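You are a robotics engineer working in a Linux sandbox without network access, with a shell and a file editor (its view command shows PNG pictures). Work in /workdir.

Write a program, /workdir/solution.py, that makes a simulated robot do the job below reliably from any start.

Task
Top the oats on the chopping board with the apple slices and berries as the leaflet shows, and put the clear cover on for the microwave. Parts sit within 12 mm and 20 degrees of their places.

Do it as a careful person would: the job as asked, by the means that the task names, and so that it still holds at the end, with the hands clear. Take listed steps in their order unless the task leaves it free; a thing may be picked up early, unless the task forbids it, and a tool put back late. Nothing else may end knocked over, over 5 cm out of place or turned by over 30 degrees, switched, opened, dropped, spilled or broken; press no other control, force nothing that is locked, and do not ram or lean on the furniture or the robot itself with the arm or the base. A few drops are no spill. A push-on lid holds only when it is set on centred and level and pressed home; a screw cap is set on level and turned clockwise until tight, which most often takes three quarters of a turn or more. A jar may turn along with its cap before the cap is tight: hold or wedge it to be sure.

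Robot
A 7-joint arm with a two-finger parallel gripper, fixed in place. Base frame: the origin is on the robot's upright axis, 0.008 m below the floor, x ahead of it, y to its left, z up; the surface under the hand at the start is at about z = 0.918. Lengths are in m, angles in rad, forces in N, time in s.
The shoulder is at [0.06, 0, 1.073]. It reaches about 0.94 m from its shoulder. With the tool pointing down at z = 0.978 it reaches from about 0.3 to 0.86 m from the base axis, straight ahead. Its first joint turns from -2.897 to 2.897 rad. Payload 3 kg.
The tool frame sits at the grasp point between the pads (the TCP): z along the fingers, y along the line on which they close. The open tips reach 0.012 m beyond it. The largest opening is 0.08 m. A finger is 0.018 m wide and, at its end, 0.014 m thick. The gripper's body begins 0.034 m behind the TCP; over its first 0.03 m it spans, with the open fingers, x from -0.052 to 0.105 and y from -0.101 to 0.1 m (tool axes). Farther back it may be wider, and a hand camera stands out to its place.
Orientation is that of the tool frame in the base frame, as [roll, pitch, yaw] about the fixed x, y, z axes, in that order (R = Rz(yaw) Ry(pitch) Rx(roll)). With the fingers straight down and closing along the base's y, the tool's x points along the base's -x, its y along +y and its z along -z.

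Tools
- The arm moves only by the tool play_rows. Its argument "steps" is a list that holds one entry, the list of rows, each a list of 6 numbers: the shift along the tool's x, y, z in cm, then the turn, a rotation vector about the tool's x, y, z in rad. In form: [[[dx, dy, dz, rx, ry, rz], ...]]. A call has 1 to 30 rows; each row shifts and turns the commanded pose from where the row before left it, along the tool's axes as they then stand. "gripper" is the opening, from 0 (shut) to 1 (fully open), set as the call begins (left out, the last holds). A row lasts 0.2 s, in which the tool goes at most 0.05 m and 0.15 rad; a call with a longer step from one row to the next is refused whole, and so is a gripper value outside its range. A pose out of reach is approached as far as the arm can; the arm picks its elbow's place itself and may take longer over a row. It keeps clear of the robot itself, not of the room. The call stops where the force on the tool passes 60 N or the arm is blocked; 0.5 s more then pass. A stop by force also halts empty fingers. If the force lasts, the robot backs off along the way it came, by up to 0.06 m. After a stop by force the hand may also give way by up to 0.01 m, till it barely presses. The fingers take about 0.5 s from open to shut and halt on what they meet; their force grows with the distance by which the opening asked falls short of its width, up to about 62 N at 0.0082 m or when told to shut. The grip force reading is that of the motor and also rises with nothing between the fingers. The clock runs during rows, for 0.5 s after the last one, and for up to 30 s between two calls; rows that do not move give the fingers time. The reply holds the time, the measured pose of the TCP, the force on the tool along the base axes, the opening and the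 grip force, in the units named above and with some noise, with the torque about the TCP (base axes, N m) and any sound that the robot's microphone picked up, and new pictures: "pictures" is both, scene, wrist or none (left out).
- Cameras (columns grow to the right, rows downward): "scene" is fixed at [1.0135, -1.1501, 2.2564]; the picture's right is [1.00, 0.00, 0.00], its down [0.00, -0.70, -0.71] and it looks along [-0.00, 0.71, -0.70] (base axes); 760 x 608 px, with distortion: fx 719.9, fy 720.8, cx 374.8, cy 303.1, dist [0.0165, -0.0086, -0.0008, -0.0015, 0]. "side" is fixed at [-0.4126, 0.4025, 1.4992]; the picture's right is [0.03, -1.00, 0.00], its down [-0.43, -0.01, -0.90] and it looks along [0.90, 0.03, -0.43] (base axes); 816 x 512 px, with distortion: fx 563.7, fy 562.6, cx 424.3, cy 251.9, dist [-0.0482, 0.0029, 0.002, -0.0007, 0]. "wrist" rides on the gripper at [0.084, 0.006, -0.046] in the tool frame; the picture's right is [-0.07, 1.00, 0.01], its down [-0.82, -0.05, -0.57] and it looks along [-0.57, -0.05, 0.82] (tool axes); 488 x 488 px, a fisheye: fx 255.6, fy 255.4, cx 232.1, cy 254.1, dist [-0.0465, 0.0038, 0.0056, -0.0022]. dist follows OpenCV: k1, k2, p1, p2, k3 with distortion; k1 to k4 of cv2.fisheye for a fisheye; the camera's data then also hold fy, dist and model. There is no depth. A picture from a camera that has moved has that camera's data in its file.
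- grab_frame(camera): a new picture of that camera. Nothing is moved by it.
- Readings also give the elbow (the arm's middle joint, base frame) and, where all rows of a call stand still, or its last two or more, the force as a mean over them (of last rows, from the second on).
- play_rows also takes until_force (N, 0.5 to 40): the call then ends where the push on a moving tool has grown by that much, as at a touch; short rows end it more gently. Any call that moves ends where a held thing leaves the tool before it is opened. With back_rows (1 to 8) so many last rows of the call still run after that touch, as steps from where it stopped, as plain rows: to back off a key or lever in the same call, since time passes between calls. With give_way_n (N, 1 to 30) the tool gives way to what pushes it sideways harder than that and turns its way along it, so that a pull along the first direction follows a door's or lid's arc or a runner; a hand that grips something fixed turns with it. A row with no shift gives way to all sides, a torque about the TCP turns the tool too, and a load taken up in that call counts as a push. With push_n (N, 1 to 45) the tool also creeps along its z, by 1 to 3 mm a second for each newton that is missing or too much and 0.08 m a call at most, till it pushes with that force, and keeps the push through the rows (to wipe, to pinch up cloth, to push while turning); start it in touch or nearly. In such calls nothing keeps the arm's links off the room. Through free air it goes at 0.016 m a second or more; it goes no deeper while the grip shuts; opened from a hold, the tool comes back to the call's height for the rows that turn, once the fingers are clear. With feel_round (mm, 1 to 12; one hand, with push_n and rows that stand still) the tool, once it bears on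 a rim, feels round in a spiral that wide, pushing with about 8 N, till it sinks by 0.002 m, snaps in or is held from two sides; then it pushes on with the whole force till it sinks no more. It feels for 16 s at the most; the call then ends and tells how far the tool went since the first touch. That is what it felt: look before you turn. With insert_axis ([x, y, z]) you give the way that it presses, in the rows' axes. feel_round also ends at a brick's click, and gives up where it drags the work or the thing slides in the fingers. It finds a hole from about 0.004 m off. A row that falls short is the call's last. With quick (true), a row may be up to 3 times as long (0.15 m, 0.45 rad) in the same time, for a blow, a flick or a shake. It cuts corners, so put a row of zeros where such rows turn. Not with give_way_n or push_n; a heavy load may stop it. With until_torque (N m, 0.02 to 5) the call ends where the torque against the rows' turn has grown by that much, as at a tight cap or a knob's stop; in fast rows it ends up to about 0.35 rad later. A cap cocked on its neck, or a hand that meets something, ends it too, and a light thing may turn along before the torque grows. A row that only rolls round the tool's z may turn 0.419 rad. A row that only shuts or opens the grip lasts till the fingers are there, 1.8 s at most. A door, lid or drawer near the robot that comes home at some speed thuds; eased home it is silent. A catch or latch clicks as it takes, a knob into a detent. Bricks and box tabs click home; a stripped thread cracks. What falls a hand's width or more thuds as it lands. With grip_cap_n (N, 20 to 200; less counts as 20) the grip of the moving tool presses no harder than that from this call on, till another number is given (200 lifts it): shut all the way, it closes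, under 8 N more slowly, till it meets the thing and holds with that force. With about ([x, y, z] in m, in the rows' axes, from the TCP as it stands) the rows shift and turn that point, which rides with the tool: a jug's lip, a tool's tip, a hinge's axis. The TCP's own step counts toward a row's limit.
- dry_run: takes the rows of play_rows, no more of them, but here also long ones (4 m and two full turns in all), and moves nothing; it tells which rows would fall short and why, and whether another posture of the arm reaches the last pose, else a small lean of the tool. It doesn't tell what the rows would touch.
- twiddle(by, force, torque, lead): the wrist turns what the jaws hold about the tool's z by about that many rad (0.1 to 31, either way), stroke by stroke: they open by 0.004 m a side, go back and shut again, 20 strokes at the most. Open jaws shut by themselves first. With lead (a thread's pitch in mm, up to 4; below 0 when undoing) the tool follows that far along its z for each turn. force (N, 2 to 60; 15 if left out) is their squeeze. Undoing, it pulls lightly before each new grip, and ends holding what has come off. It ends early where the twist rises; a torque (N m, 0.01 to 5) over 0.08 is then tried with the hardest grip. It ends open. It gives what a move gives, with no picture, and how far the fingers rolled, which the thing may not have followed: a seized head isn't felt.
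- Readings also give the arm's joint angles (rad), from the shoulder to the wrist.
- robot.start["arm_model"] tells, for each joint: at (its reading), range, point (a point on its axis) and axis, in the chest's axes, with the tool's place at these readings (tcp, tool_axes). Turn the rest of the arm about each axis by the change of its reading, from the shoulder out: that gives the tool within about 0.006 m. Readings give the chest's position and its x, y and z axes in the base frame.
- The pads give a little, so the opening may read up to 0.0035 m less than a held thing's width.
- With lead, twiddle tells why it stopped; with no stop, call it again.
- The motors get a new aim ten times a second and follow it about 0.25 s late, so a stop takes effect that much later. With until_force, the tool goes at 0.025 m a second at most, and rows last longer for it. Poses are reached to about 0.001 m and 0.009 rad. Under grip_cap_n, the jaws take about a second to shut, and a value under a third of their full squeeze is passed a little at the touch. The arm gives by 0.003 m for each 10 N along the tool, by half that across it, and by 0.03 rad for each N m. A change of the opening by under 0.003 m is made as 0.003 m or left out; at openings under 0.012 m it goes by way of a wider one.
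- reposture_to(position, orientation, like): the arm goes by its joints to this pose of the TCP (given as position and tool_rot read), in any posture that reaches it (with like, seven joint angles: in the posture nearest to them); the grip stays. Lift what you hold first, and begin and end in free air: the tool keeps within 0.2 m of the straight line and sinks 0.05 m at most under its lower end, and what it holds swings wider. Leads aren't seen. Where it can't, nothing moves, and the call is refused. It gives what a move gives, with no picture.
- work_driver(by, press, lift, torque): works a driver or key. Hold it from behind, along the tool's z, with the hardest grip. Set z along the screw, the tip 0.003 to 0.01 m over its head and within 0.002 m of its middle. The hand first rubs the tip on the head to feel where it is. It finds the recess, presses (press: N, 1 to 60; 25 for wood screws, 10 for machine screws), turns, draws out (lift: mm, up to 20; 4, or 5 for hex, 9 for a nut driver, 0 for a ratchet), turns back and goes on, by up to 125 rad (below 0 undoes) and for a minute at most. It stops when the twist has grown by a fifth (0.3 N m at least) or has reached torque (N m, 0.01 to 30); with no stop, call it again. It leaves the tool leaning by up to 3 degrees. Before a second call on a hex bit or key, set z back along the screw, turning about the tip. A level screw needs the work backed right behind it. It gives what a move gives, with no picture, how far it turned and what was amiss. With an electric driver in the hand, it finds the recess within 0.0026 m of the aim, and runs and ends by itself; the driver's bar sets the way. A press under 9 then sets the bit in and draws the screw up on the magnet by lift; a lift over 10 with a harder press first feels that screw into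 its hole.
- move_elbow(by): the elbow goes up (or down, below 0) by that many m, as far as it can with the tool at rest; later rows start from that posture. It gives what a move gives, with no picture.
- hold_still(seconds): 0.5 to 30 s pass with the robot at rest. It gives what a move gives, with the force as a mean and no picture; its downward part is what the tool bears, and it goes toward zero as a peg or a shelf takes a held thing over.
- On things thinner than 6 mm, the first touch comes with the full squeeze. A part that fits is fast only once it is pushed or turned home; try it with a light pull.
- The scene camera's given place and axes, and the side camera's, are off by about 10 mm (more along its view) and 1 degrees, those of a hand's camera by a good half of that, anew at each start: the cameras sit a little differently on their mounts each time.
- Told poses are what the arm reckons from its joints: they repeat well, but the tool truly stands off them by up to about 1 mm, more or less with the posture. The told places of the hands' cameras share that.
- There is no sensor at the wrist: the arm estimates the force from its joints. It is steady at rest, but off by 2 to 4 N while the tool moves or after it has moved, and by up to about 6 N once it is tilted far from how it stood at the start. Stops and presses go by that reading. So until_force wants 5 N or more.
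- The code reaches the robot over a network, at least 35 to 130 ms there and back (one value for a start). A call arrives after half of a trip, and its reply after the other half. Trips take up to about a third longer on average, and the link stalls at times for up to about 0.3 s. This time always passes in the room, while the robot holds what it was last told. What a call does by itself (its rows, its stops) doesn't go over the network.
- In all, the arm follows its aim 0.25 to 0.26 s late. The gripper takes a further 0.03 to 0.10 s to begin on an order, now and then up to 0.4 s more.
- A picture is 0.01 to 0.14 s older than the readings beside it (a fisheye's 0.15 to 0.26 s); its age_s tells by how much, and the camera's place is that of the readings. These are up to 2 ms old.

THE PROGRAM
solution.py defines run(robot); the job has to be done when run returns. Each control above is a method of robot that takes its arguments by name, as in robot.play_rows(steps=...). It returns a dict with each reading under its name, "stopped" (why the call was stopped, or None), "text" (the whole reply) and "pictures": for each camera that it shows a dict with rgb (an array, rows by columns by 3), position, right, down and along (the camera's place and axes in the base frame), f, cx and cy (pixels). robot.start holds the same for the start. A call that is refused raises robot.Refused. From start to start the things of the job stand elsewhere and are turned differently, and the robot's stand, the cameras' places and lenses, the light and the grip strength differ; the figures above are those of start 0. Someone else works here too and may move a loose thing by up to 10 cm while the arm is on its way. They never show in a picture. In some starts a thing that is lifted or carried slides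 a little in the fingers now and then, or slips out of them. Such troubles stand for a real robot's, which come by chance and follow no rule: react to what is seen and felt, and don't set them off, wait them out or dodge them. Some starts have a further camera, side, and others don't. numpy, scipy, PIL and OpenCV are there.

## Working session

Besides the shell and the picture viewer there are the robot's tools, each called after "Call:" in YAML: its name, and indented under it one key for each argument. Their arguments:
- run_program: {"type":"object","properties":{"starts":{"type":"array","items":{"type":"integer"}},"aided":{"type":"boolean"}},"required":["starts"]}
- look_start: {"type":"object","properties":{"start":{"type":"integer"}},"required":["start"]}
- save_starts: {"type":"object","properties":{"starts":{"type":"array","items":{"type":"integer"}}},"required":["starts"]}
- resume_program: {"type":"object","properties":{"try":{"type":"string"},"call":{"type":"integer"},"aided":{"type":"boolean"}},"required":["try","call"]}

Start 0 reads:
time: 0.0
position: [0.257, 0.4272, 1.3055]
tool_rot: [3.141, 0.0, 3.141]
force: [0.0, 0.0, 0.0]
wrist_torque: [0.0, 0.0, 0.0]
grip_width: 0.0801
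grasp_force: 0.0
joint angles: [1.101, -0.236, 0.031, 1.726, 0.007, 1.651, 1.133]
elbow: [0.0611, 0.007, 1.3999]
chest position: [0.0001, 0.0003, 1.0729]
chest axes: [[1.0, 0.0, 0.0], [0.0, 1.0, 0.0], [0.0, 0.0, 1.0]]
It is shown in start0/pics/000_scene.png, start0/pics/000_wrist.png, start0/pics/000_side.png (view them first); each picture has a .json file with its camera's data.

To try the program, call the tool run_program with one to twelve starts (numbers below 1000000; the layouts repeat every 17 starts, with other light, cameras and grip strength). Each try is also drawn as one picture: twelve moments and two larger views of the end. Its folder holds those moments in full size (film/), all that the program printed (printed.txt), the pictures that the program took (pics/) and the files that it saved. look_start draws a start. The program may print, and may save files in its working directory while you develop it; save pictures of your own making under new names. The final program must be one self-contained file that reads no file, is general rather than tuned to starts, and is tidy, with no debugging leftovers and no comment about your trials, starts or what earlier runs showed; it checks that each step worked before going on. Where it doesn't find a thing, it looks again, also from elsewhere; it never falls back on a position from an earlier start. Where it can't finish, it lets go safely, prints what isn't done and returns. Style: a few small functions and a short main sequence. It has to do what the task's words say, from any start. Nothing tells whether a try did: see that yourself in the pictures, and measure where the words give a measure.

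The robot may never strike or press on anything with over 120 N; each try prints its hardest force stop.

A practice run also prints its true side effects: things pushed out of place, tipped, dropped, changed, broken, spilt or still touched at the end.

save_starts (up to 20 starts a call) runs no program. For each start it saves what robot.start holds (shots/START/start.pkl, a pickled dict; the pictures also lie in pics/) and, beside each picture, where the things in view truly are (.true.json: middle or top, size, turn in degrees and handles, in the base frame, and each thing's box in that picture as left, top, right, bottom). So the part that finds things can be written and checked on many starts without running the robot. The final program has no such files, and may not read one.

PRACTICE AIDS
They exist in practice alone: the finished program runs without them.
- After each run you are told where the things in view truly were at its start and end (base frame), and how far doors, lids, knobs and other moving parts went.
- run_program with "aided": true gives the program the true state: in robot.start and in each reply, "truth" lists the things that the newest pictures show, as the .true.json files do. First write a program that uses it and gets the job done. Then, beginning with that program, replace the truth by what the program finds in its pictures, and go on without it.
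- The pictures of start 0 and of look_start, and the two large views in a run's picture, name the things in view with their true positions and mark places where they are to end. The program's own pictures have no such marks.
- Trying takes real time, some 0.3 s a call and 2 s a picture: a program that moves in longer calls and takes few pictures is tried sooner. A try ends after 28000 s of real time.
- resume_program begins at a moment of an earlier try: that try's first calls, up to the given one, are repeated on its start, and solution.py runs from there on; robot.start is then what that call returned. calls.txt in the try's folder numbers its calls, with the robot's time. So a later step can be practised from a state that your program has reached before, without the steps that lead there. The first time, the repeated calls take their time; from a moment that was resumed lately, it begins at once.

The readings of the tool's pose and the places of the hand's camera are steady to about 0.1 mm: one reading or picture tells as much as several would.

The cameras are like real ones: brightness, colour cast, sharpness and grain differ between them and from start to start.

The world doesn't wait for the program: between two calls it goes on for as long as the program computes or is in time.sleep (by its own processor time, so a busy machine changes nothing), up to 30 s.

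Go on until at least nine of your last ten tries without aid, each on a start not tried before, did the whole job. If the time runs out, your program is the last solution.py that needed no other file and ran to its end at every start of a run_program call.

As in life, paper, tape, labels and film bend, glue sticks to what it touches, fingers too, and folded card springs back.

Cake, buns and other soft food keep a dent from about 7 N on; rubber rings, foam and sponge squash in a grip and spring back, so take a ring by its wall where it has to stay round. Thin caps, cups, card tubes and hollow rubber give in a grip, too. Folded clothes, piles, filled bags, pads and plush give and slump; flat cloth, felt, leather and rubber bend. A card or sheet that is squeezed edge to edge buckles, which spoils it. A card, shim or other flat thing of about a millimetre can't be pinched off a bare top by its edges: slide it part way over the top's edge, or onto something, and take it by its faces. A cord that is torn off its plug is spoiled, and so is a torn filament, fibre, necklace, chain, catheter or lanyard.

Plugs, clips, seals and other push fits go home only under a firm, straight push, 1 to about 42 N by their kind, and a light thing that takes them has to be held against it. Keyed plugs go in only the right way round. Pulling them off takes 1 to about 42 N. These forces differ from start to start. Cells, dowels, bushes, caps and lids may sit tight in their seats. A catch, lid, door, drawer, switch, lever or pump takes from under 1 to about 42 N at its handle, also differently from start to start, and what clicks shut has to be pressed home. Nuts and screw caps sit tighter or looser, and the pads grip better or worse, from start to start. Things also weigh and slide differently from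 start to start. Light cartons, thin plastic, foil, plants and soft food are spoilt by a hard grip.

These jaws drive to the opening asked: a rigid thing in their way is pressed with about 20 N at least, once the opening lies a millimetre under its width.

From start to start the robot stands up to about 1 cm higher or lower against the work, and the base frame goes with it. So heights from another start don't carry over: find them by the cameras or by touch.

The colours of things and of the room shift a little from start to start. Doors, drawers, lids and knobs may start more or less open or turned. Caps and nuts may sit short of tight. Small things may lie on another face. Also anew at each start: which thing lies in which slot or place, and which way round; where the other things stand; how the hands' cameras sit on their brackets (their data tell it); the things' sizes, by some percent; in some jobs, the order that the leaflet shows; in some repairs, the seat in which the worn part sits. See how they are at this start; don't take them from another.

```bash
cd /workdir; ls -laR . | head -50; for f in start0/pics/*.json; do echo $f; cat $f; echo; done; nproc; free -g; python3 -c "import cv2,scipy,numpy;print(cv2.__version__,scipy.__version__,numpy.__version__)"; pip list 2>/dev/null
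```

```text
.:
total 16
drwxr-xr-x  4 agent agent 4096 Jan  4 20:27 .
drwxr-xr-x 22 root  root  4096 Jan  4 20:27 ..
drwxr-xr-x  2 agent agent 4096 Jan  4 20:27 pics
drwxr-xr-x  3 agent agent 4096 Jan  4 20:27 start0

./pics:
total 8
drwxr-xr-x 2 agent agent 4096 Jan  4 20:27 .
drwxr-xr-x 4 agent agent 4096 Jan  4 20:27 ..

./start0:
total 12
drwxr-xr-x 3 agent agent 4096 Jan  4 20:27 .
drwxr-xr-x 4 agent agent 4096 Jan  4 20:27 ..
drwxr-xr-x 2 agent agent 4096 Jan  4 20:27 pics

./start0/pics:
total 1828
drwxr-xr-x 2 agent agent   4096 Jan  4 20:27 .
drwxr-xr-x 3 agent agent   4096 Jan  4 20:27 ..
-rw-r--r-- 1 agent agent    273 Jan  1  1970 000_scene.json
-rw-r--r-- 1 agent agent 748326 Jan  1  1970 000_scene.png
-rw-r--r-- 1 agent agent    276 Jan  1  1970 000_side.json
-rw-r--r-- 1 agent agent 707184 Jan  1  1970 000_side.png
-rw-r--r-- 1 agent agent    275 Jan  1  1970 000_wrist.json
-rw-r--r-- 1 agent agent 389912 Jan  1  1970 000_wrist.png
start0/pics/000_scene.json
{"position": [1.0135, -1.1501, 2.2564], "right": [1.0, 0.004, 0.0], "down": [0.0028, -0.6995, -0.7146], "along": [-0.0028, 0.7146, -0.6995], "f": 719.9, "cx": 374.8, "cy": 303.1, "fy": 720.8, "dist": [0.0165, -0.0086, -0.0008, -0.0015, 0], "model": "radial", "age_s": 0.04}
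start0/pics/000_side.json
{"position": [-0.4126, 0.4025, 1.4992], "right": [0.0347, -0.9994, 0.0], "down": [-0.4303, -0.0149, -0.9026], "along": [0.902, 0.0313, -0.4306], "f": 563.7, "cx": 424.3, "cy": 251.9, "fy": 562.6, "dist": [-0.0482, 0.0029, 0.002, -0.0007, 0], "model": "radial", "age_s": 0.037}
start0/pics/000_wrist.json
{"position": [0.171, 0.433, 1.3519], "right": [0.0723, 0.9974, -0.0093], "down": [0.8204, -0.0542, 0.5693], "along": [0.5673, -0.0489, -0.8221], "f": 255.6, "cx": 232.1, "cy": 254.1, "fy": 255.4, "dist": [-0.0465, 0.0038, 0.0056, -0.0022], "model": "fisheye", "age_s": 0.247}
2
               total        used        free      shared  buff/cache   available
Mem:               3           0           3           0           0           3
Swap:              0           0           0
4.12.0 1.16.1 2.3.5
```

View /workdir/start0/pics/000_scene.png

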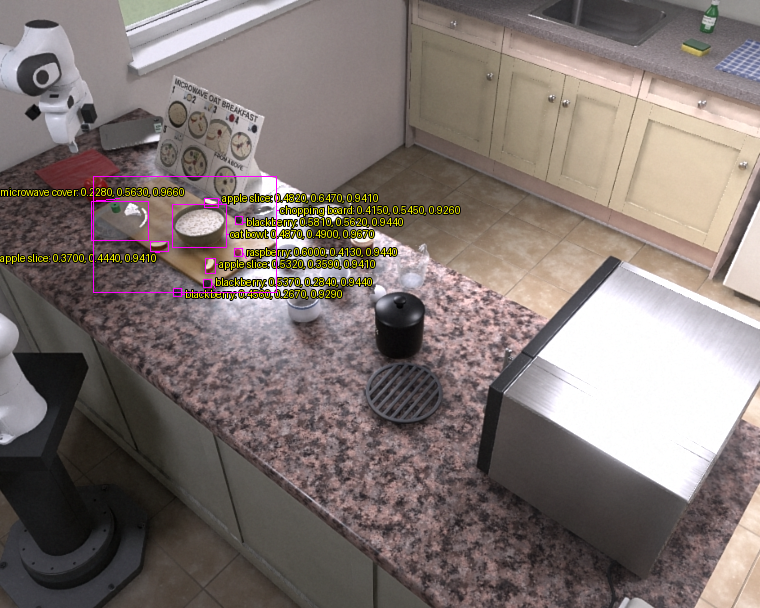

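View /workdir/start0/pics/000_wrist.png

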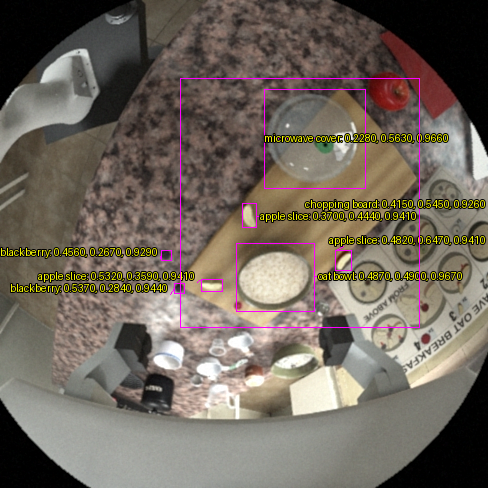

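View /workdir/start0/pics/000_side.png

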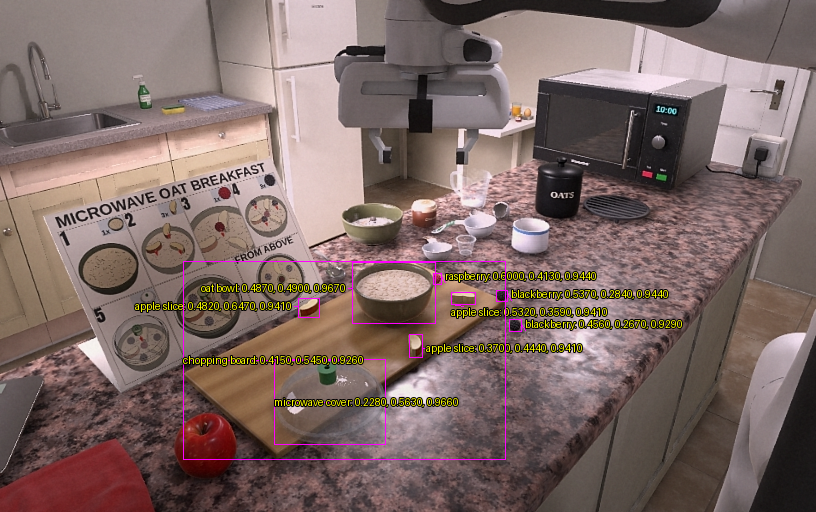

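Call:
save_starts:
  starts: [0,1,2,3,4,5,6,7,8,9,10,11,12,13,14,15,16,17,18,19]

```text
shots/0: start.pkl, pics/000_scene.true.json, pics/000_wrist.true.json, pics/000_side.true.json
shots/1: start.pkl, pics/000_scene.true.json, pics/000_wrist.true.json, pics/000_side.true.json
shots/2: start.pkl, pics/000_scene.true.json, pics/000_wrist.true.json, pics/000_side.true.json
shots/3: start.pkl, pics/000_scene.true.json, pics/000_wrist.true.json, pics/000_side.true.json
shots/4: start.pkl, pics/000_scene.true.json, pics/000_wrist.true.json, pics/000_side.true.json
shots/5: start.pkl, pics/000_scene.true.json, pics/000_wrist.true.json, pics/000_side.true.json
shots/6: start.pkl, pics/000_scene.true.json, pics/000_wrist.true.json, pics/000_side.true.json
shots/7: start.pkl, pics/000_scene.true.json, pics/000_wrist.true.json, pics/000_side.true.json
shots/8: start.pkl, pics/000_scene.true.json, pics/000_wrist.true.json, pics/000_side.true.json
shots/9: start.pkl, pics/000_scene.true.json, pics/000_wrist.true.json, pics/000_side.true.json
shots/10: start.pkl, pics/000_scene.true.json, pics/000_wrist.true.json, pics/000_side.true.json
shots/11: start.pkl, pics/000_scene.true.json, pics/000_wrist.true.json, pics/000_side.true.json
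shots/12: start.pkl, pics/000_scene.true.json, pics/000_wrist.true.json, pics/000_side.true.json
shots/13: start.pkl, pics/000_scene.true.json, pics/000_wrist.true.json, pics/000_side.true.json
shots/14: start.pkl, pics/000_scene.true.json, pics/000_wrist.true.json, pics/000_side.true.json
shots/15: start.pkl, pics/000_scene.true.json, pics/000_wrist.true.json, pics/000_side.true.json
shots/16: start.pkl, pics/000_scene.true.json, pics/000_wrist.true.json, pics/000_side.true.json
shots/17: start.pkl, pics/000_scene.true.json, pics/000_wrist.true.json, pics/000_side.true.json
shots/18: start.pkl, pics/000_scene.true.json, pics/000_wrist.true.json, pics/000_side.true.json
shots/19: start.pkl, pics/000_scene.true.json, pics/000_wrist.true.json, pics/000_side.true.json
```

```bash
cd /workdir; ls -R shots/0; cat shots/0/pics/000_scene.true.json; echo; python3 -c "
import pickle
d=pickle.load(open('shots/0/start.pkl','rb'))
for k,v in d.items():
    if k=='pictures':
        for c,p in v.items(): print(c,{a:(b if a!='rgb' else b.shape) for a,b in p.items()})
    else: print(k,v)
"
```

```text
shots/0:
pics
start.pkl

shots/0/pics:
000_scene.json
000_scene.png
000_scene.true.json
000_side.json
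000_side.png
000_side.true.json
000_wrist.json
000_wrist.png
000_wrist.true.json
{"time_s": 0.0, "things": [{"name": "oat bowl", "centre": [0.487, 0.49, 0.967], "size": [0.15, 0.148, 0.067], "yaw": -59.0, "tilt": 0, "foot_top_z": [0.933, 1.0], "box": [172, 204, 226, 247]}, {"name": "apple slice", "centre": [0.482, 0.647, 0.941], "size": [0.046, 0.018, 0.016], "yaw": 151.0, "tilt": 0, "foot_top_z": [0.933, 0.949], "box": [204, 198, 218, 207]}, {"name": "blackberry", "centre": [0.537, 0.284, 0.944], "size": [0.022, 0.021, 0.022], "yaw": 176.0, "tilt": 0, "foot_top_z": [0.933, 0.955], "box": [203, 279, 211, 287]}, {"name": "apple slice", "centre": [0.37, 0.444, 0.941], "size": [0.046, 0.018, 0.016], "yaw": -168.0, "tilt": 0, "foot_top_z": [0.933, 0.949], "box": [150, 241, 168, 251]}, {"name": "blackberry", "centre": [0.581, 0.562, 0.944], "size": [0.022, 0.021, 0.022], "yaw": -32.0, "tilt": 0, "foot_top_z": [0.933, 0.955], "box": [235, 216, 242, 224]}, {"name": "apple slice", "centre": [0.532, 0.359, 0.941], "size": [0.046, 0.018, 0.016], "yaw": -96.0, "tilt": 0, "foot_top_z": [0.933, 0.949], "box": [205, 258, 215, 273]}, {"name": "blackberry", "centre": [0.456, 0.267, 0.929], "size": [0.022, 0.021, 0.022], "yaw": 151.0, "tilt": 51, "foot_top_z": [0.91, 0.948], "box": [173, 288, 181, 296]}, {"name": "raspberry", "centre": [0.6, 0.413, 0.944], "size": [0.021, 0.02, 0.021], "yaw": -128.0, "tilt": 0, "foot_top_z": [0.933, 0.954], "box": [234, 248, 242, 256]}, {"name": "microwave cover", "centre": [0.228, 0.563, 0.966], "size": [0.163, 0.161, 0.066], "yaw": 60.0, "tilt": 0, "foot_top_z": [0.933, 0.999], "box": [91, 201, 148, 240]}, {"name": "chopping board", "centre": [0.415, 0.545, 0.926], "size": [0.536, 0.256, 0.015], "yaw": -40.0, "tilt": 0, "foot_top_z": [0.918, 0.933], "box":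 [93, 176, 276, 292]}]}
stopped None
text time: 0.0
position: [0.257, 0.4272, 1.3055]
tool_rot: [3.141, 0.0, 3.141]
force: [0.0, 0.0, 0.0]
wrist_torque: [0.0, 0.0, 0.0]
grip_width: 0.0801
grasp_force: 0.0
joint angles: [1.101, -0.236, 0.031, 1.726, 0.007, 1.651, 1.133]
elbow: [0.0611, 0.007, 1.3999]
chest position: [0.0001, 0.0003, 1.0729]
chest axes: [[1.0, 0.0, 0.0], [0.0, 1.0, 0.0], [0.0, 0.0, 1.0]]
time 0.0
position [0.257, 0.4272, 1.3055]
tool_rot [3.141, 0.0, 3.141]
force [0.0, 0.0, 0.0]
wrist_torque [0.0, 0.0, 0.0]
grip_width 0.0801
grasp_force 0.0
joint angles [1.101, -0.236, 0.031, 1.726, 0.007, 1.651, 1.133]
elbow [0.0611, 0.007, 1.3999]
chest position [0.0001, 0.0003, 1.0729]
chest axes [[1.0, 0.0, 0.0], [0.0, 1.0, 0.0], [0.0, 0.0, 1.0]]
scene {'position': array([ 1.0135, -1.1501,  2.2564]), 'right': array([1.   , 0.004, 0.   ]), 'down': array([ 0.0028, -0.6995, -0.7146]), 'along': array([-0.0028,  0.7146, -0.6995]), 'f': 719.9, 'cx': 374.8, 'cy': 303.1, 'fy': 720.8, 'dist': array([ 0.0165, -0.0086, -0.0008, -0.0015,  0.    ]), 'model': 'radial', 'age_s': 0.04, 'rgb': (608, 760, 3)}
wrist {'position': array([0.171 , 0.433 , 1.3519]), 'right': array([ 0.0723,  0.9974, -0.0093]), 'down': array([ 0.8204, -0.0542,  0.5693]), 'along': array([ 0.5673, -0.0489, -0.8221]), 'f': 255.6, 'cx': 232.1, 'cy': 254.1, 'fy': 255.4, 'dist': array([-0.0465,  0.0038,  0.0056, -0.0022]), 'model': 'fisheye', 'age_s': 0.247, 'rgb': (488, 488, 3)}
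side {'position': array([-0.4126,  0.4025,  1.4992]), 'right': array([ 0.0347, -0.9994,  0.    ]), 'down': array([-0.4303, -0.0149, -0.9026]), 'along': array([ 0.902 ,  0.0313, -0.4306]), 'f': 563.7, 'cx': 424.3, 'cy': 251.9, 'fy': 562.6, 'dist': array([-0.0482,  0.0029,  0.002 , -0.0007,  0.    ]), 'model': 'radial', 'age_s': 0.037, 'rgb': (512, 816, 3)}
arm_model {'at': [1.10113, -0.23597, 0.03176, 1.72665, 0.0075, 1.65108, 1.13289], 'range': [[-2.86234, 2.86234], [-1.72788, 1.72788], [-2.86234, 2.86234], [0.10472, 3.03687], [-2.86234, 2.86234], [-0.57596, 3.12414], [-3.64774, 2.07694]], 'point': [[0.06, 0.0, 0.0], [0.06, 0.0, 0.0], [0.0266, -0.0659, 0.3072], [0.0605, 0.0068, 0.3265], [0.2195, 0.3477, 0.4395], [0.2195, 0.3477, 0.4395], [0.2568, 0.4274, 0.3325]], 'axis': [[0.0, 0.0, 1.0], [-0.8917, 0.4525, 0.0], [-0.1058, -0.2085, 0.9723], [-0.9053, 0.4248, -0.0074], [0.4229, 0.9027, 0.08], [-0.9056, 0.4242, 0.0], [-0.0001, -0.0002, -1.0]], 'slides': [False, False, False, False, False, False, False], 'tcp': [0.2568, 0.4273, 0.2325], 'tool_axes': [[-1.0, 0.0003, 0.0001], [0.0003, 1.0, -0.0002], [-0.0001, -0.0002, -1.0]]}
```

```bash
cd /workdir; mkdir -p v; python3 -c "
import cv2,numpy as np
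ims=[cv2.imread(f'shots/{i}/pics/000_wrist.png') for i in range(20)]
for i,m in enumerate(ims): cv2.putText(m,str(i),(5,25),0,1,(0,255,255),2)
cv2.imwrite('v/w0.png',np.vstack([np.hstack(ims[r*3:r*3+3]) for r in range(3)]))
cv2.imwrite('v/w1.png',np.vstack([np.hstack(ims[9+r*3:9+r*3+3]) for r in range(3)]))
m=cv2.imread('shots/0/pics/000_side.png')
cv2.imwrite('v/a.png',cv2.resize(m[140:420,20:350],None,fx=4,fy=4,interpolation=cv2.INTER_CUBIC))
"
```

```text
(no output)
```

View /workdir/v/a.png

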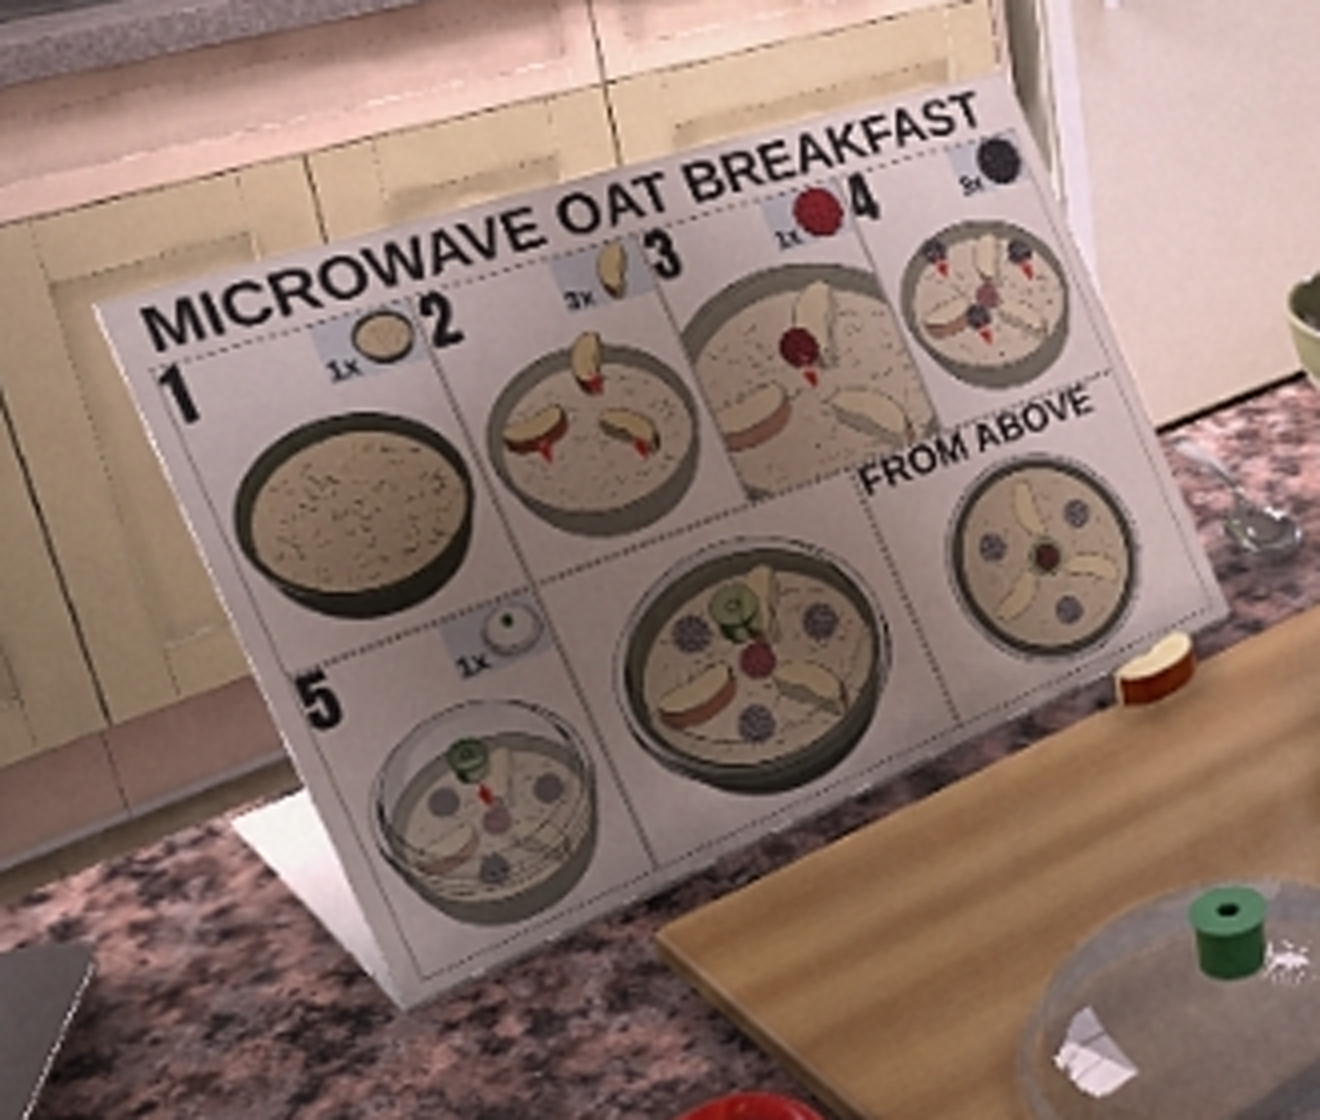

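View /workdir/v/w0.png

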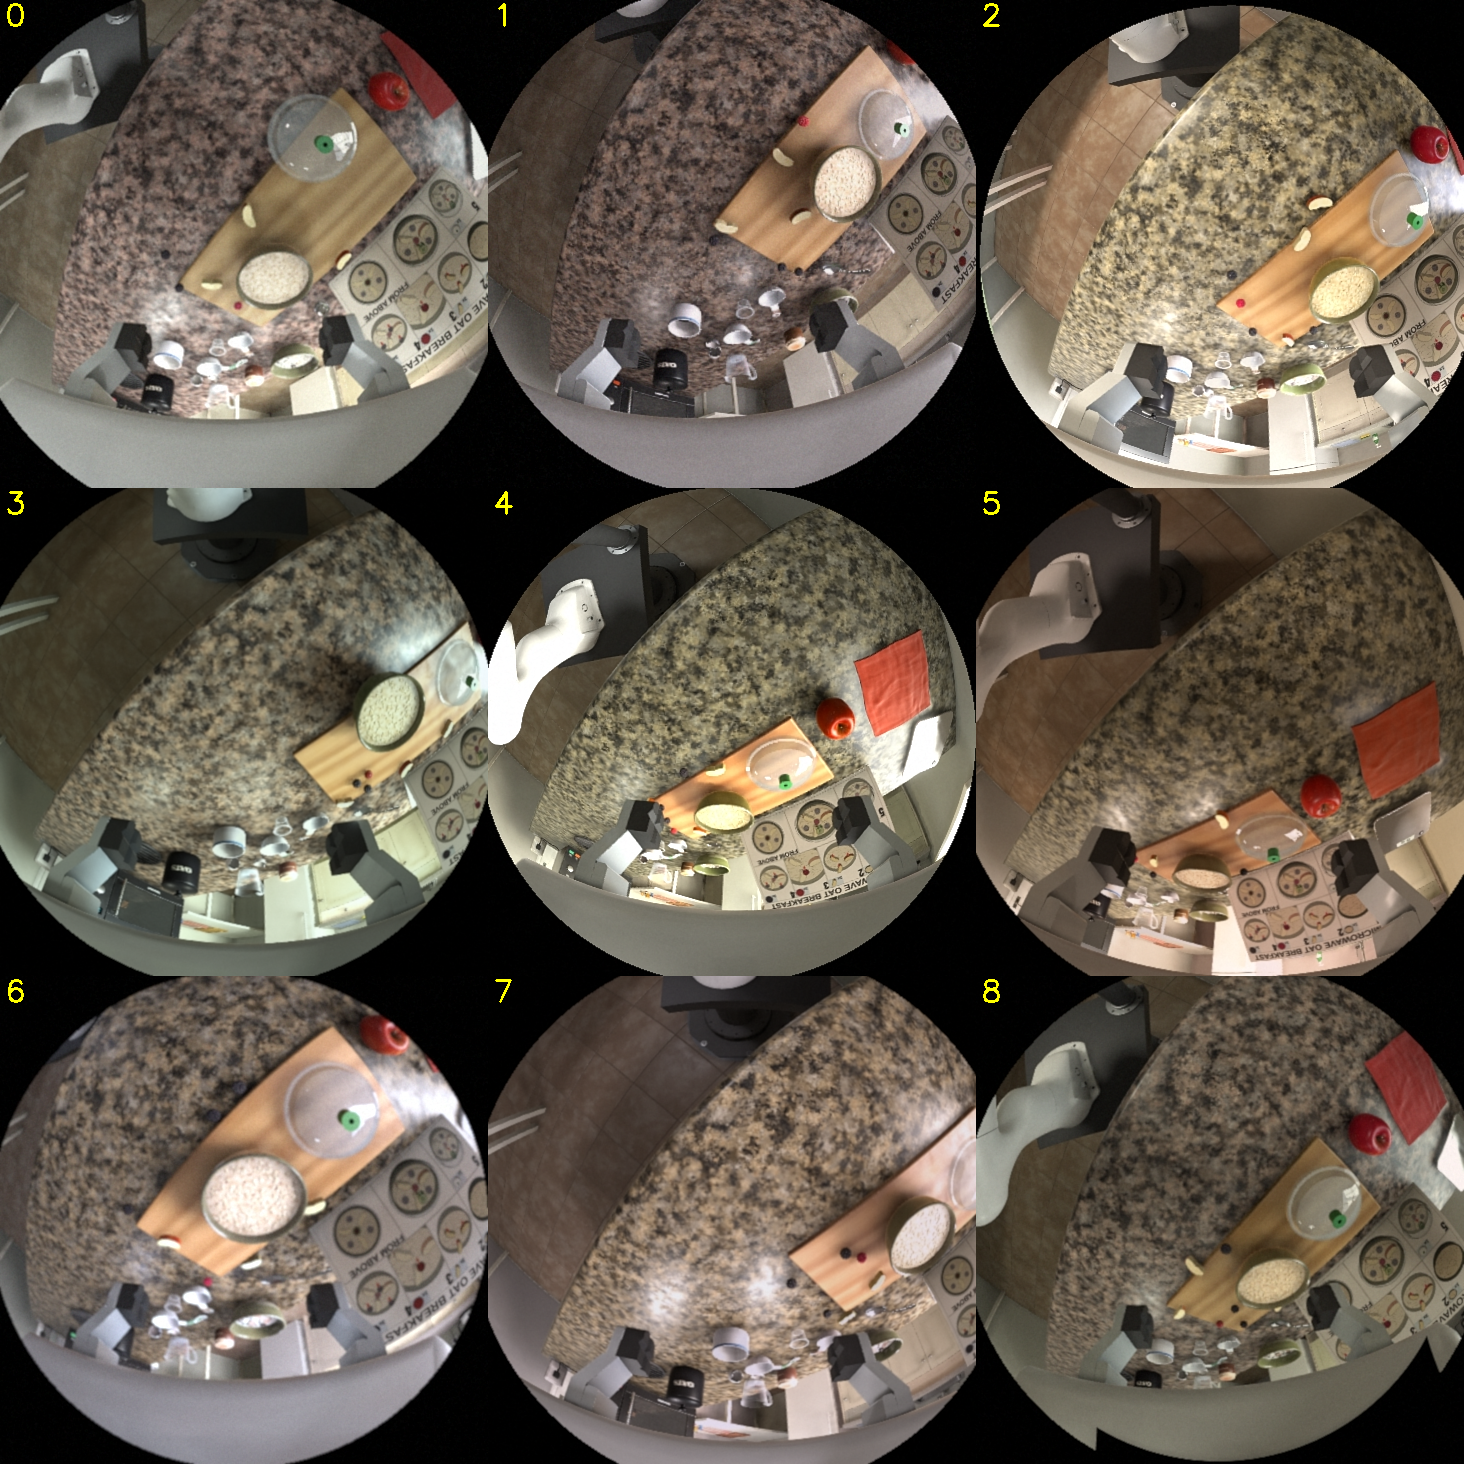

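```bash
cd /workdir; python3 -c "
import pickle,json,numpy as np
from scipy.spatial.transform import Rotation as R
for i in range(20):
    d=pickle.load(open(f'shots/{i}/start.pkl','rb'))
    w=d['pictures']['wrist']
    Rt=R.from_euler('xyz',d['tool_rot']).as_matrix()
    print('==',i,d['position'],d['tool_rot'],list(d['pictures']),'cam',np.round(Rt.T@(w['position']-d['position']),3),np.round(Rt.T@w['along'],2),w['f'],w['rgb'].shape,w['model'])
    T={}
    for c in d['pictures']:
        for t in json.load(open(f'shots/{i}/pics/000_{c}.true.json'))['things']:
            T[(t['name'],tuple(t['centre']))]=t
    for k in sorted(T):
        t=T[k]; print('  ',t['name'][:10].ljust(10),t['centre'],t['size'],t['yaw'],t['tilt'],t['foot_top_z'],{a:b for a,b in t.items() if a not in('name','centre','size','yaw','tilt','foot_top_z','box')} or '')
" | cut -c1-170 | head -135
```

```text
== 0 [0.257, 0.4272, 1.3055] [3.141, 0.0, 3.141] ['scene', 'wrist', 'side'] cam [ 0.086  0.006 -0.046] [-0.57 -0.05  0.82] 255.6 (488, 488, 3) fisheye
   apple slic [0.37, 0.444, 0.941] [0.046, 0.018, 0.016] -168.0 0 [0.933, 0.949] 
   apple slic [0.482, 0.647, 0.941] [0.046, 0.018, 0.016] 151.0 0 [0.933, 0.949] 
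   apple slic [0.532, 0.359, 0.941] [0.046, 0.018, 0.016] -96.0 0 [0.933, 0.949] 
   blackberry [0.456, 0.267, 0.929] [0.022, 0.021, 0.022] 151.0 51 [0.91, 0.948] 
   blackberry [0.537, 0.284, 0.944] [0.022, 0.021, 0.022] 176.0 0 [0.933, 0.955] 
   blackberry [0.581, 0.562, 0.944] [0.022, 0.021, 0.022] -32.0 0 [0.933, 0.955] 
   chopping b [0.415, 0.545, 0.926] [0.536, 0.256, 0.015] -40.0 0 [0.918, 0.933] 
   microwave  [0.228, 0.563, 0.966] [0.163, 0.161, 0.066] 60.0 0 [0.933, 0.999] 
   oat bowl   [0.487, 0.49, 0.967] [0.15, 0.148, 0.067] -59.0 0 [0.933, 1.0] 
   raspberry  [0.6, 0.413, 0.944] [0.021, 0.02, 0.021] -128.0 0 [0.933, 0.954] 
== 1 [0.4815, 0.1516, 1.2804] [-3.141, 0.0, -3.141] ['scene', 'wrist', 'side'] cam [ 0.087  0.004 -0.046] [-0.56  0.04  0.83] 245.6 (488, 488, 3) fisheye
   apple slic [0.507, 0.271, 0.924] [0.046, 0.018, 0.016] -127.0 0 [0.916, 0.932] 
   apple slic [0.625, 0.316, 0.924] [0.046, 0.018, 0.016] 115.0 0 [0.916, 0.932] 
   apple slic [0.64, 0.166, 0.924] [0.046, 0.018, 0.016] -111.0 0 [0.916, 0.932] 
   blackberry [0.678, 0.141, 0.912] [0.022, 0.021, 0.022] -129.0 90 [0.897, 0.927] 
   blackberry [0.755, 0.287, 0.927] [0.022, 0.021, 0.022] -112.0 0 [0.916, 0.938] 
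   blackberry [0.775, 0.331, 0.927] [0.022, 0.021, 0.022] -97.0 0 [0.916, 0.938] 
   chopping b [0.524, 0.4, 0.909] [0.51, 0.258, 0.015] -39.0 0 [0.901, 0.916] 
   microwave  [0.419, 0.505, 0.949] [0.163, 0.161, 0.066] 52.0 0 [0.916, 0.982] 
   oat bowl   [0.54, 0.387, 0.95] [0.15, 0.148, 0.067] -39.0 0 [0.916, 0.983] 
   raspberry  [0.437, 0.31, 0.927] [0.021, 0.02, 0.021] 46.0 0 [0.916, 0.937] 
== 2 [0.4235, 0.2375, 1.2658] [3.14, 0.0, 3.138] ['scene', 'wrist', 'side'] cam [ 0.085 -0.006 -0.043] [-0.5  -0.04  0.86] 226.1 (488, 488, 3) fisheye
   apple slic [0.452, 0.365, 0.927] [0.046, 0.018, 0.016] 106.0 0 [0.919, 0.935] 
   apple slic [0.523, 0.341, 0.94] [0.046, 0.018, 0.016] -23.0 0 [0.932, 0.948] 
   apple slic [0.806, 0.36, 0.94] [0.046, 0.018, 0.016] 42.0 0 [0.932, 0.948] 
   blackberry [0.614, 0.211, 0.93] [0.022, 0.021, 0.022] 138.0 51 [0.915, 0.945] 
   blackberry [0.769, 0.418, 0.944] [0.022, 0.021, 0.022] -177.0 0 [0.932, 0.955] 
   blackberry [0.773, 0.264, 0.944] [0.022, 0.021, 0.022] -2.0 0 [0.932, 0.955] 
   chopping b [0.593, 0.431, 0.926] [0.504, 0.235, 0.013] -42.0 0 [0.919, 0.932] 
   microwave  [0.446, 0.545, 0.965] [0.163, 0.161, 0.066] 151.0 0 [0.932, 0.998] 
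   oat bowl   [0.612, 0.434, 0.966] [0.15, 0.148, 0.067] -36.0 0 [0.932, 1.0] 
   raspberry  [0.679, 0.231, 0.943] [0.021, 0.02, 0.021] -109.0 0 [0.932, 0.953] 
== 3 [0.4044, 0.0632, 1.2492] [-3.138, 0.0, 3.14] ['scene', 'wrist', 'side'] cam [ 0.089  0.005 -0.048] [-0.52 -0.04  0.85] 245.1 (488, 488, 3) fisheye
   apple slic [0.55, 0.569, 0.921] [0.046, 0.018, 0.016] -13.0 0 [0.913, 0.929] 
   apple slic [0.663, 0.462, 0.921] [0.046, 0.018, 0.016] 162.0 0 [0.913, 0.929] 
   apple slic [0.76, 0.314, 0.921] [0.046, 0.018, 0.016] -87.0 0 [0.913, 0.929] 
   blackberry [0.557, 0.391, 0.924] [0.022, 0.021, 0.022] 112.0 0 [0.913, 0.936] 
   blackberry [0.692, 0.326, 0.924] [0.022, 0.021, 0.022] -16.0 0 [0.913, 0.936] 
   blackberry [0.714, 0.364, 0.924] [0.022, 0.021, 0.022] 122.0 0 [0.913, 0.936] 
   microwave  [0.41, 0.546, 0.946] [0.163, 0.161, 0.066] -166.0 0 [0.913, 0.979] 
   oat bowl   [0.489, 0.322, 0.947] [0.15, 0.148, 0.067] -50.0 0 [0.913, 0.98] 
   raspberry  [0.668, 0.35, 0.924] [0.021, 0.02, 0.021] 89.0 0 [0.913, 0.934] 
== 4 [0.0919, 0.4398, 1.2593] [3.141, 0.0, 3.14] ['scene', 'wrist', 'side'] cam [ 0.091 -0.006 -0.046] [-0.61 -0.05  0.79] 234.8 (488, 488, 3) fisheye
   apple      [0.243, 0.622, 0.953] [0.075, 0.075, 0.065] -142.0 0 [0.92, 0.985] 
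   apple slic [0.387, 0.383, 0.942] [0.046, 0.018, 0.016] -73.0 0 [0.934, 0.95] 
   apple slic [0.535, 0.188, 0.942] [0.046, 0.018, 0.016] 4.0 0 [0.934, 0.95] 
   apple slic [0.673, 0.309, 0.942] [0.046, 0.018, 0.016] 59.0 0 [0.934, 0.95] 
   blackberry [0.406, 0.303, 0.931] [0.022, 0.021, 0.022] -177.0 90 [0.915, 0.946] 
   blackberry [0.544, 0.211, 0.945] [0.022, 0.021, 0.022] 16.0 0 [0.934, 0.956] 
   blackberry [0.614, 0.213, 0.945] [0.022, 0.021, 0.022] -84.0 0 [0.934, 0.956] 
   microwave  [0.375, 0.53, 0.967] [0.163, 0.161, 0.066] -155.0 0 [0.934, 1.0] 
   oat bowl   [0.511, 0.396, 0.967] [0.15, 0.148, 0.067] -34.0 0 [0.934, 1.001] 
   raspberry  [0.679, 0.22, 0.944] [0.021, 0.02, 0.021] 78.0 0 [0.934, 0.955] 
== 5 [0.1475, 0.4008, 1.2172] [3.142, 0.0, -3.141] ['scene', 'wrist', 'side'] cam [ 0.088 -0.005 -0.047] [-0.52 -0.04  0.85] 243.7 (488, 488, 3) fisheye
   apple      [0.372, 0.565, 0.951] [0.075, 0.075, 0.065] -116.0 0 [0.918, 0.983] 
   apple slic [0.453, 0.387, 0.94] [0.046, 0.018, 0.016] 20.0 0 [0.932, 0.948] 
   apple slic [0.667, 0.201, 0.94] [0.046, 0.018, 0.016] 173.0 0 [0.932, 0.948] 
   apple slic [0.689, 0.092, 0.926] [0.046, 0.018, 0.016] 16.0 0 [0.918, 0.934] 
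   blackberry [0.68, 0.447, 0.944] [0.022, 0.021, 0.022] -173.0 0 [0.932, 0.955] 
   blackberry [0.759, 0.18, 0.944] [0.022, 0.021, 0.022] 161.0 0 [0.932, 0.955] 
   blackberry [0.814, 0.346, 0.929] [0.022, 0.021, 0.022] -131.0 0 [0.918, 0.94] 
   microwave  [0.511, 0.495, 0.965] [0.163, 0.161, 0.066] 135.0 0 [0.932, 0.998] 
   oat bowl   [0.645, 0.342, 0.966] [0.15, 0.148, 0.067] -42.0 0 [0.932, 1.0] 
   raspberry  [0.672, 0.143, 0.943] [0.021, 0.02, 0.021] 124.0 0 [0.932, 0.953] 
== 6 [0.3952, 0.3898, 1.2118] [-3.138, 0.0, -3.142] ['scene', 'wrist', 'side'] cam [ 0.087  0.003 -0.047] [-0.62 -0.    0.79] 243.2 (488, 488, 3) fisheye
   apple      [0.207, 0.616, 0.942] [0.075, 0.075, 0.065] -124.0 0 [0.91, 0.975] 
   apple slic [0.533, 0.528, 0.931] [0.046, 0.018, 0.016] -67.0 0 [0.923, 0.939] 
   apple slic [0.61, 0.264, 0.931] [0.046, 0.018, 0.016] 77.0 0 [0.923, 0.939] 
   apple slic [0.686, 0.426, 0.918] [0.046, 0.018, 0.016] -65.0 0 [0.91, 0.926] 
   blackberry [0.335, 0.399, 0.921] [0.022, 0.021, 0.022] -137.0 0 [0.91, 0.932] 
   blackberry [0.378, 0.363, 0.921] [0.022, 0.021, 0.022] 115.0 0 [0.91, 0.932] 
   blackberry [0.541, 0.189, 0.92] [0.022, 0.021, 0.022] -41.0 90 [0.905, 0.936] 
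   chopping b [0.474, 0.445, 0.916] [0.496, 0.223, 0.013] -43.0 0 [0.91, 0.923] 
   leaflet    [0.516, 0.738, 1.035] [0.398, 0.183, 0.252] -43.0 0 [0.91, 1.161] 
   microwave  [0.361, 0.541, 0.956] [0.163, 0.161, 0.066] -35.0 0 [0.923, 0.989] 
   oat bowl   [0.489, 0.421, 0.956] [0.15, 0.148, 0.067] -37.0 0 [0.923, 0.99] 
   raspberry  [0.75, 0.325, 0.92] [0.021, 0.02, 0.021] 30.0 129 [0.902, 0.937] 
== 7 [0.4435, 0.0516, 1.2186] [-3.14, 0.0, 3.14] ['scene', 'wrist', 'side'] cam [ 0.092 -0.    -0.043] [-0.51 -0.    0.86] 259.3 (488, 488, 3) fisheye
   apple slic [0.658, 0.411, 0.928] [0.046, 0.018, 0.016] 126.0 0 [0.92, 0.936] 
   apple slic [0.688, 0.332, 0.928] [0.046, 0.018, 0.016] -17.0 0 [0.92, 0.936] 
   apple slic [0.819, 0.303, 0.915] [0.046, 0.018, 0.016] -41.0 90 [0.904, 0.926] 
   blackberry [0.611, 0.232, 0.931] [0.022, 0.021, 0.022] 142.0 0 [0.92, 0.942] 
   blackberry [0.697, 0.148, 0.917] [0.022, 0.021, 0.022] -123.0 0 [0.906, 0.928] 
   blackberry [0.799, 0.248, 0.917] [0.022, 0.021, 0.022] -121.0 0 [0.906, 0.928] 
   microwave  [0.431, 0.503, 0.953] [0.163, 0.161, 0.066] -20.0 0 [0.92, 0.986] 
   oat bowl   [0.548, 0.356, 0.954] [0.15, 0.148, 0.067] -33.0 0 [0.92, 0.987] 
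   raspberry  [0.622, 0.269, 0.93] [0.021, 0.02, 0.021] 117.0 0 [0.92, 0.941] 
== 8 [0.1822, 0.3366, 1.2381] [-3.142, 0.0, -3.142] ['scene', 'wrist', 'side'] cam [ 0.096 -0.002 -0.048] [-0.54  0.03  0.84] 247.6 (488, 488, 3) fisheye
   apple      [0.167, 0.613, 0.944] [0.075, 0.075, 0.065] -150.0 0 [0.911, 0.976] 
   apple slic [0.433, 0.28, 0.928] [0.046, 0.018, 0.016] -136.0 25 [0.91, 0.945] 
   apple slic [0.582, 0.222, 0.934] [0.046, 0.018, 0.016] -35.0 0 [0.926, 0.942] 
   apple slic [0.589, 0.469, 0.934] [0.046, 0.018, 0.016] 155.0 0 [0.926, 0.942] 
   blackberry [0.386, 0.347, 0.937] [0.022, 0.021, 0.022] 109.0 0 [0.926, 0.948] 
   blackberry [0.581, 0.357, 0.937] [0.022, 0.021, 0.022] 72.0 0 [0.926, 0.948] 
   blackberry [0.659, 0.378, 0.937] [0.022, 0.021, 0.022] -74.0 0 [0.926, 0.948] 
   chopping b [0.45, 0.443, 0.918] [0.504, 0.241, 0.015] -40.0 0 [0.911, 0.926] 
   microwave  [0.311, 0.542, 0.959] [0.163, 0.161, 0.066] -137.0 0 [0.926, 0.992] 
   oat bowl   [0.45, 0.432, 0.959] [0.15, 0.148, 0.067] -45.0 0 [0.926, 0.993] 
   raspberry  [0.644, 0.315, 0.936] [0.021, 0.02, 0.021] -123.0 0 [0.926, 0.947] 
== 9 [0.2685, 0.2641, 1.2595] [-3.141, 0.0, 3.141] ['scene', 'wrist', 'side'] cam [ 0.085 -0.006 -0.045] [-0.56 -0.06  0.82] 246.7 (488, 488, 3) fisheye
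   apple slic [0.45, 0.425, 0.94] [0.046, 0.018, 0.016] -20.0 0 [0.932, 0.948] 
   apple slic [0.497, 0.363, 0.94] [0.046, 0.018, 0.016] -69.0 0 [0.932, 0.948] 
   apple slic [0.654, 0.545, 0.94] [0.046, 0.018, 0.016] -47.0 0 [0.932, 0.948] 
   blackberry [0.427, 0.657, 0.943] [0.022, 0.021, 0.022] -31.0 0 [0.932, 0.955] 
   blackberry [0.586, 0.487, 0.943] [0.022, 0.021, 0.022] -34.0 0 [0.932, 0.955] 
   blackberry [0.62, 0.502, 0.943] [0.022, 0.021, 0.022] 130.0 0 [0.932, 0.955] 
   microwave  [0.285, 0.615, 0.965] [0.163, 0.161, 0.066] -46.0 0 [0.932, 0.998] 
   oat bowl   [0.493, 0.544, 0.966] [0.15, 0.148, 0.067] -47.0 0 [0.932, 0.999] 
   raspberry  [0.586, 0.579, 0.943] [0.021, 0.02, 0.021] 167.0 0 [0.932, 0.953] 
== 10 [0.2882, 0.3907, 1.2374] [3.141, 0.0, -3.141] ['scene', 'wrist', 'side'] cam [ 0.088  0.001 -0.044] [-0.51  0.02  0.86] 242.9 (488, 488, 3) fisheye
   apple      [0.33, 0.604, 0.951] [0.075, 0.075, 0.065] -158.0 0 [0.918, 0.983] 
   apple slic [0.613, 0.218, 0.939] [0.046, 0.018, 0.016] -55.0 0 [0.931, 0.947] 
   apple slic [0.706, 0.325, 0.939] [0.046, 0.018, 0.016] 129.0 0 [0.931, 0.947] 
   apple slic [0.782, 0.334, 0.939] [0.046, 0.018, 0.016] 144.0 0 [0.931, 0.947] 
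   blackberry [0.646, 0.132, 0.929] [0.022, 0.021, 0.022] 126.0 0 [0.918, 0.94] 
   blackberry [0.669, 0.498, 0.929] [0.022, 0.021, 0.022] -95.0 0 [0.918, 0.94] 
   blackberry [0.854, 0.284, 0.929] [0.022, 0.021, 0.022] -75.0 0 [0.918, 0.94] 
   chopping b [0.585, 0.394, 0.925] [0.479, 0.227, 0.013] -49.0 0 [0.918, 0.931] 
   microwave  [0.46, 0.521, 0.964] [0.163, 0.161, 0.066] 53.0 0 [0.931, 0.997] 
   oat bowl   [0.585, 0.38, 0.965] [0.15, 0.148, 0.067] -41.0 0 [0.931, 0.999] 
   raspberry  [0.657, 0.217, 0.942] [0.021, 0.02, 0.021] -164.0 0 [0.931, 0.952] 
== 11 [0.2887, 0.3869, 1.3039] [3.138, 0.004, -3.138] ['scene', 'wrist', 'side'] cam [ 0.084  0.006 -0.043] [-0.55 -0.07  0.83] 238.3 (488, 488, 3) fisheye
   apple      [0.278, 0.637, 0.95] [0.075, 0.075, 0.065] -155.0 0 [0.917, 0.983] 
   apple slic [0.43, 0.419, 0.94] [0.046, 0.018, 0.016] -29.0 0 [0.932, 0.948] 
   apple slic [0.631, 0.541, 0.94] [0.046, 0.018, 0.016] -6.0 0 [0.932, 0.948] 
   apple slic [0.756, 0.441, 0.94] [0.046, 0.018, 0.016] 136.0 0 [0.932, 0.948] 
   blackberry [0.481, 0.317, 0.928] [0.022, 0.021, 0.022] -5.0 129 [0.909, 0.947] 
   blackberry [0.588, 0.283, 0.943] [0.022, 0.021, 0.022] 29.0 0 [0.932, 0.954] 
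   blackberry [0.708, 0.399, 0.943] [0.022, 0.021, 0.022] 70.0 0 [0.932, 0.954] 
   microwave  [0.444, 0.581, 0.965] [0.163, 0.161, 0.066] -85.0 0 [0.932, 0.998] 
   oat bowl   [0.556, 0.438, 0.966] [0.15, 0.148, 0.067] -34.0 0 [0.932, 0.999] 
   raspberry  [0.704, 0.271, 0.943] [0.021, 0.02, 0.021] 86.0 0 [0.932, 0.953] 
== 12 [0.136, 0.4962, 1.2215] [3.142, 0.0, 3.141] ['scene', 'wrist', 'side'] cam [ 0.086  0.002 -0.042] [-0.51  0.    0.86] 239.5 (488, 488, 3) fisheye
   apple      [0.217, 0.692, 0.933] [0.075, 0.075, 0.065] -109.0 0 [0.901, 0.966] 
```

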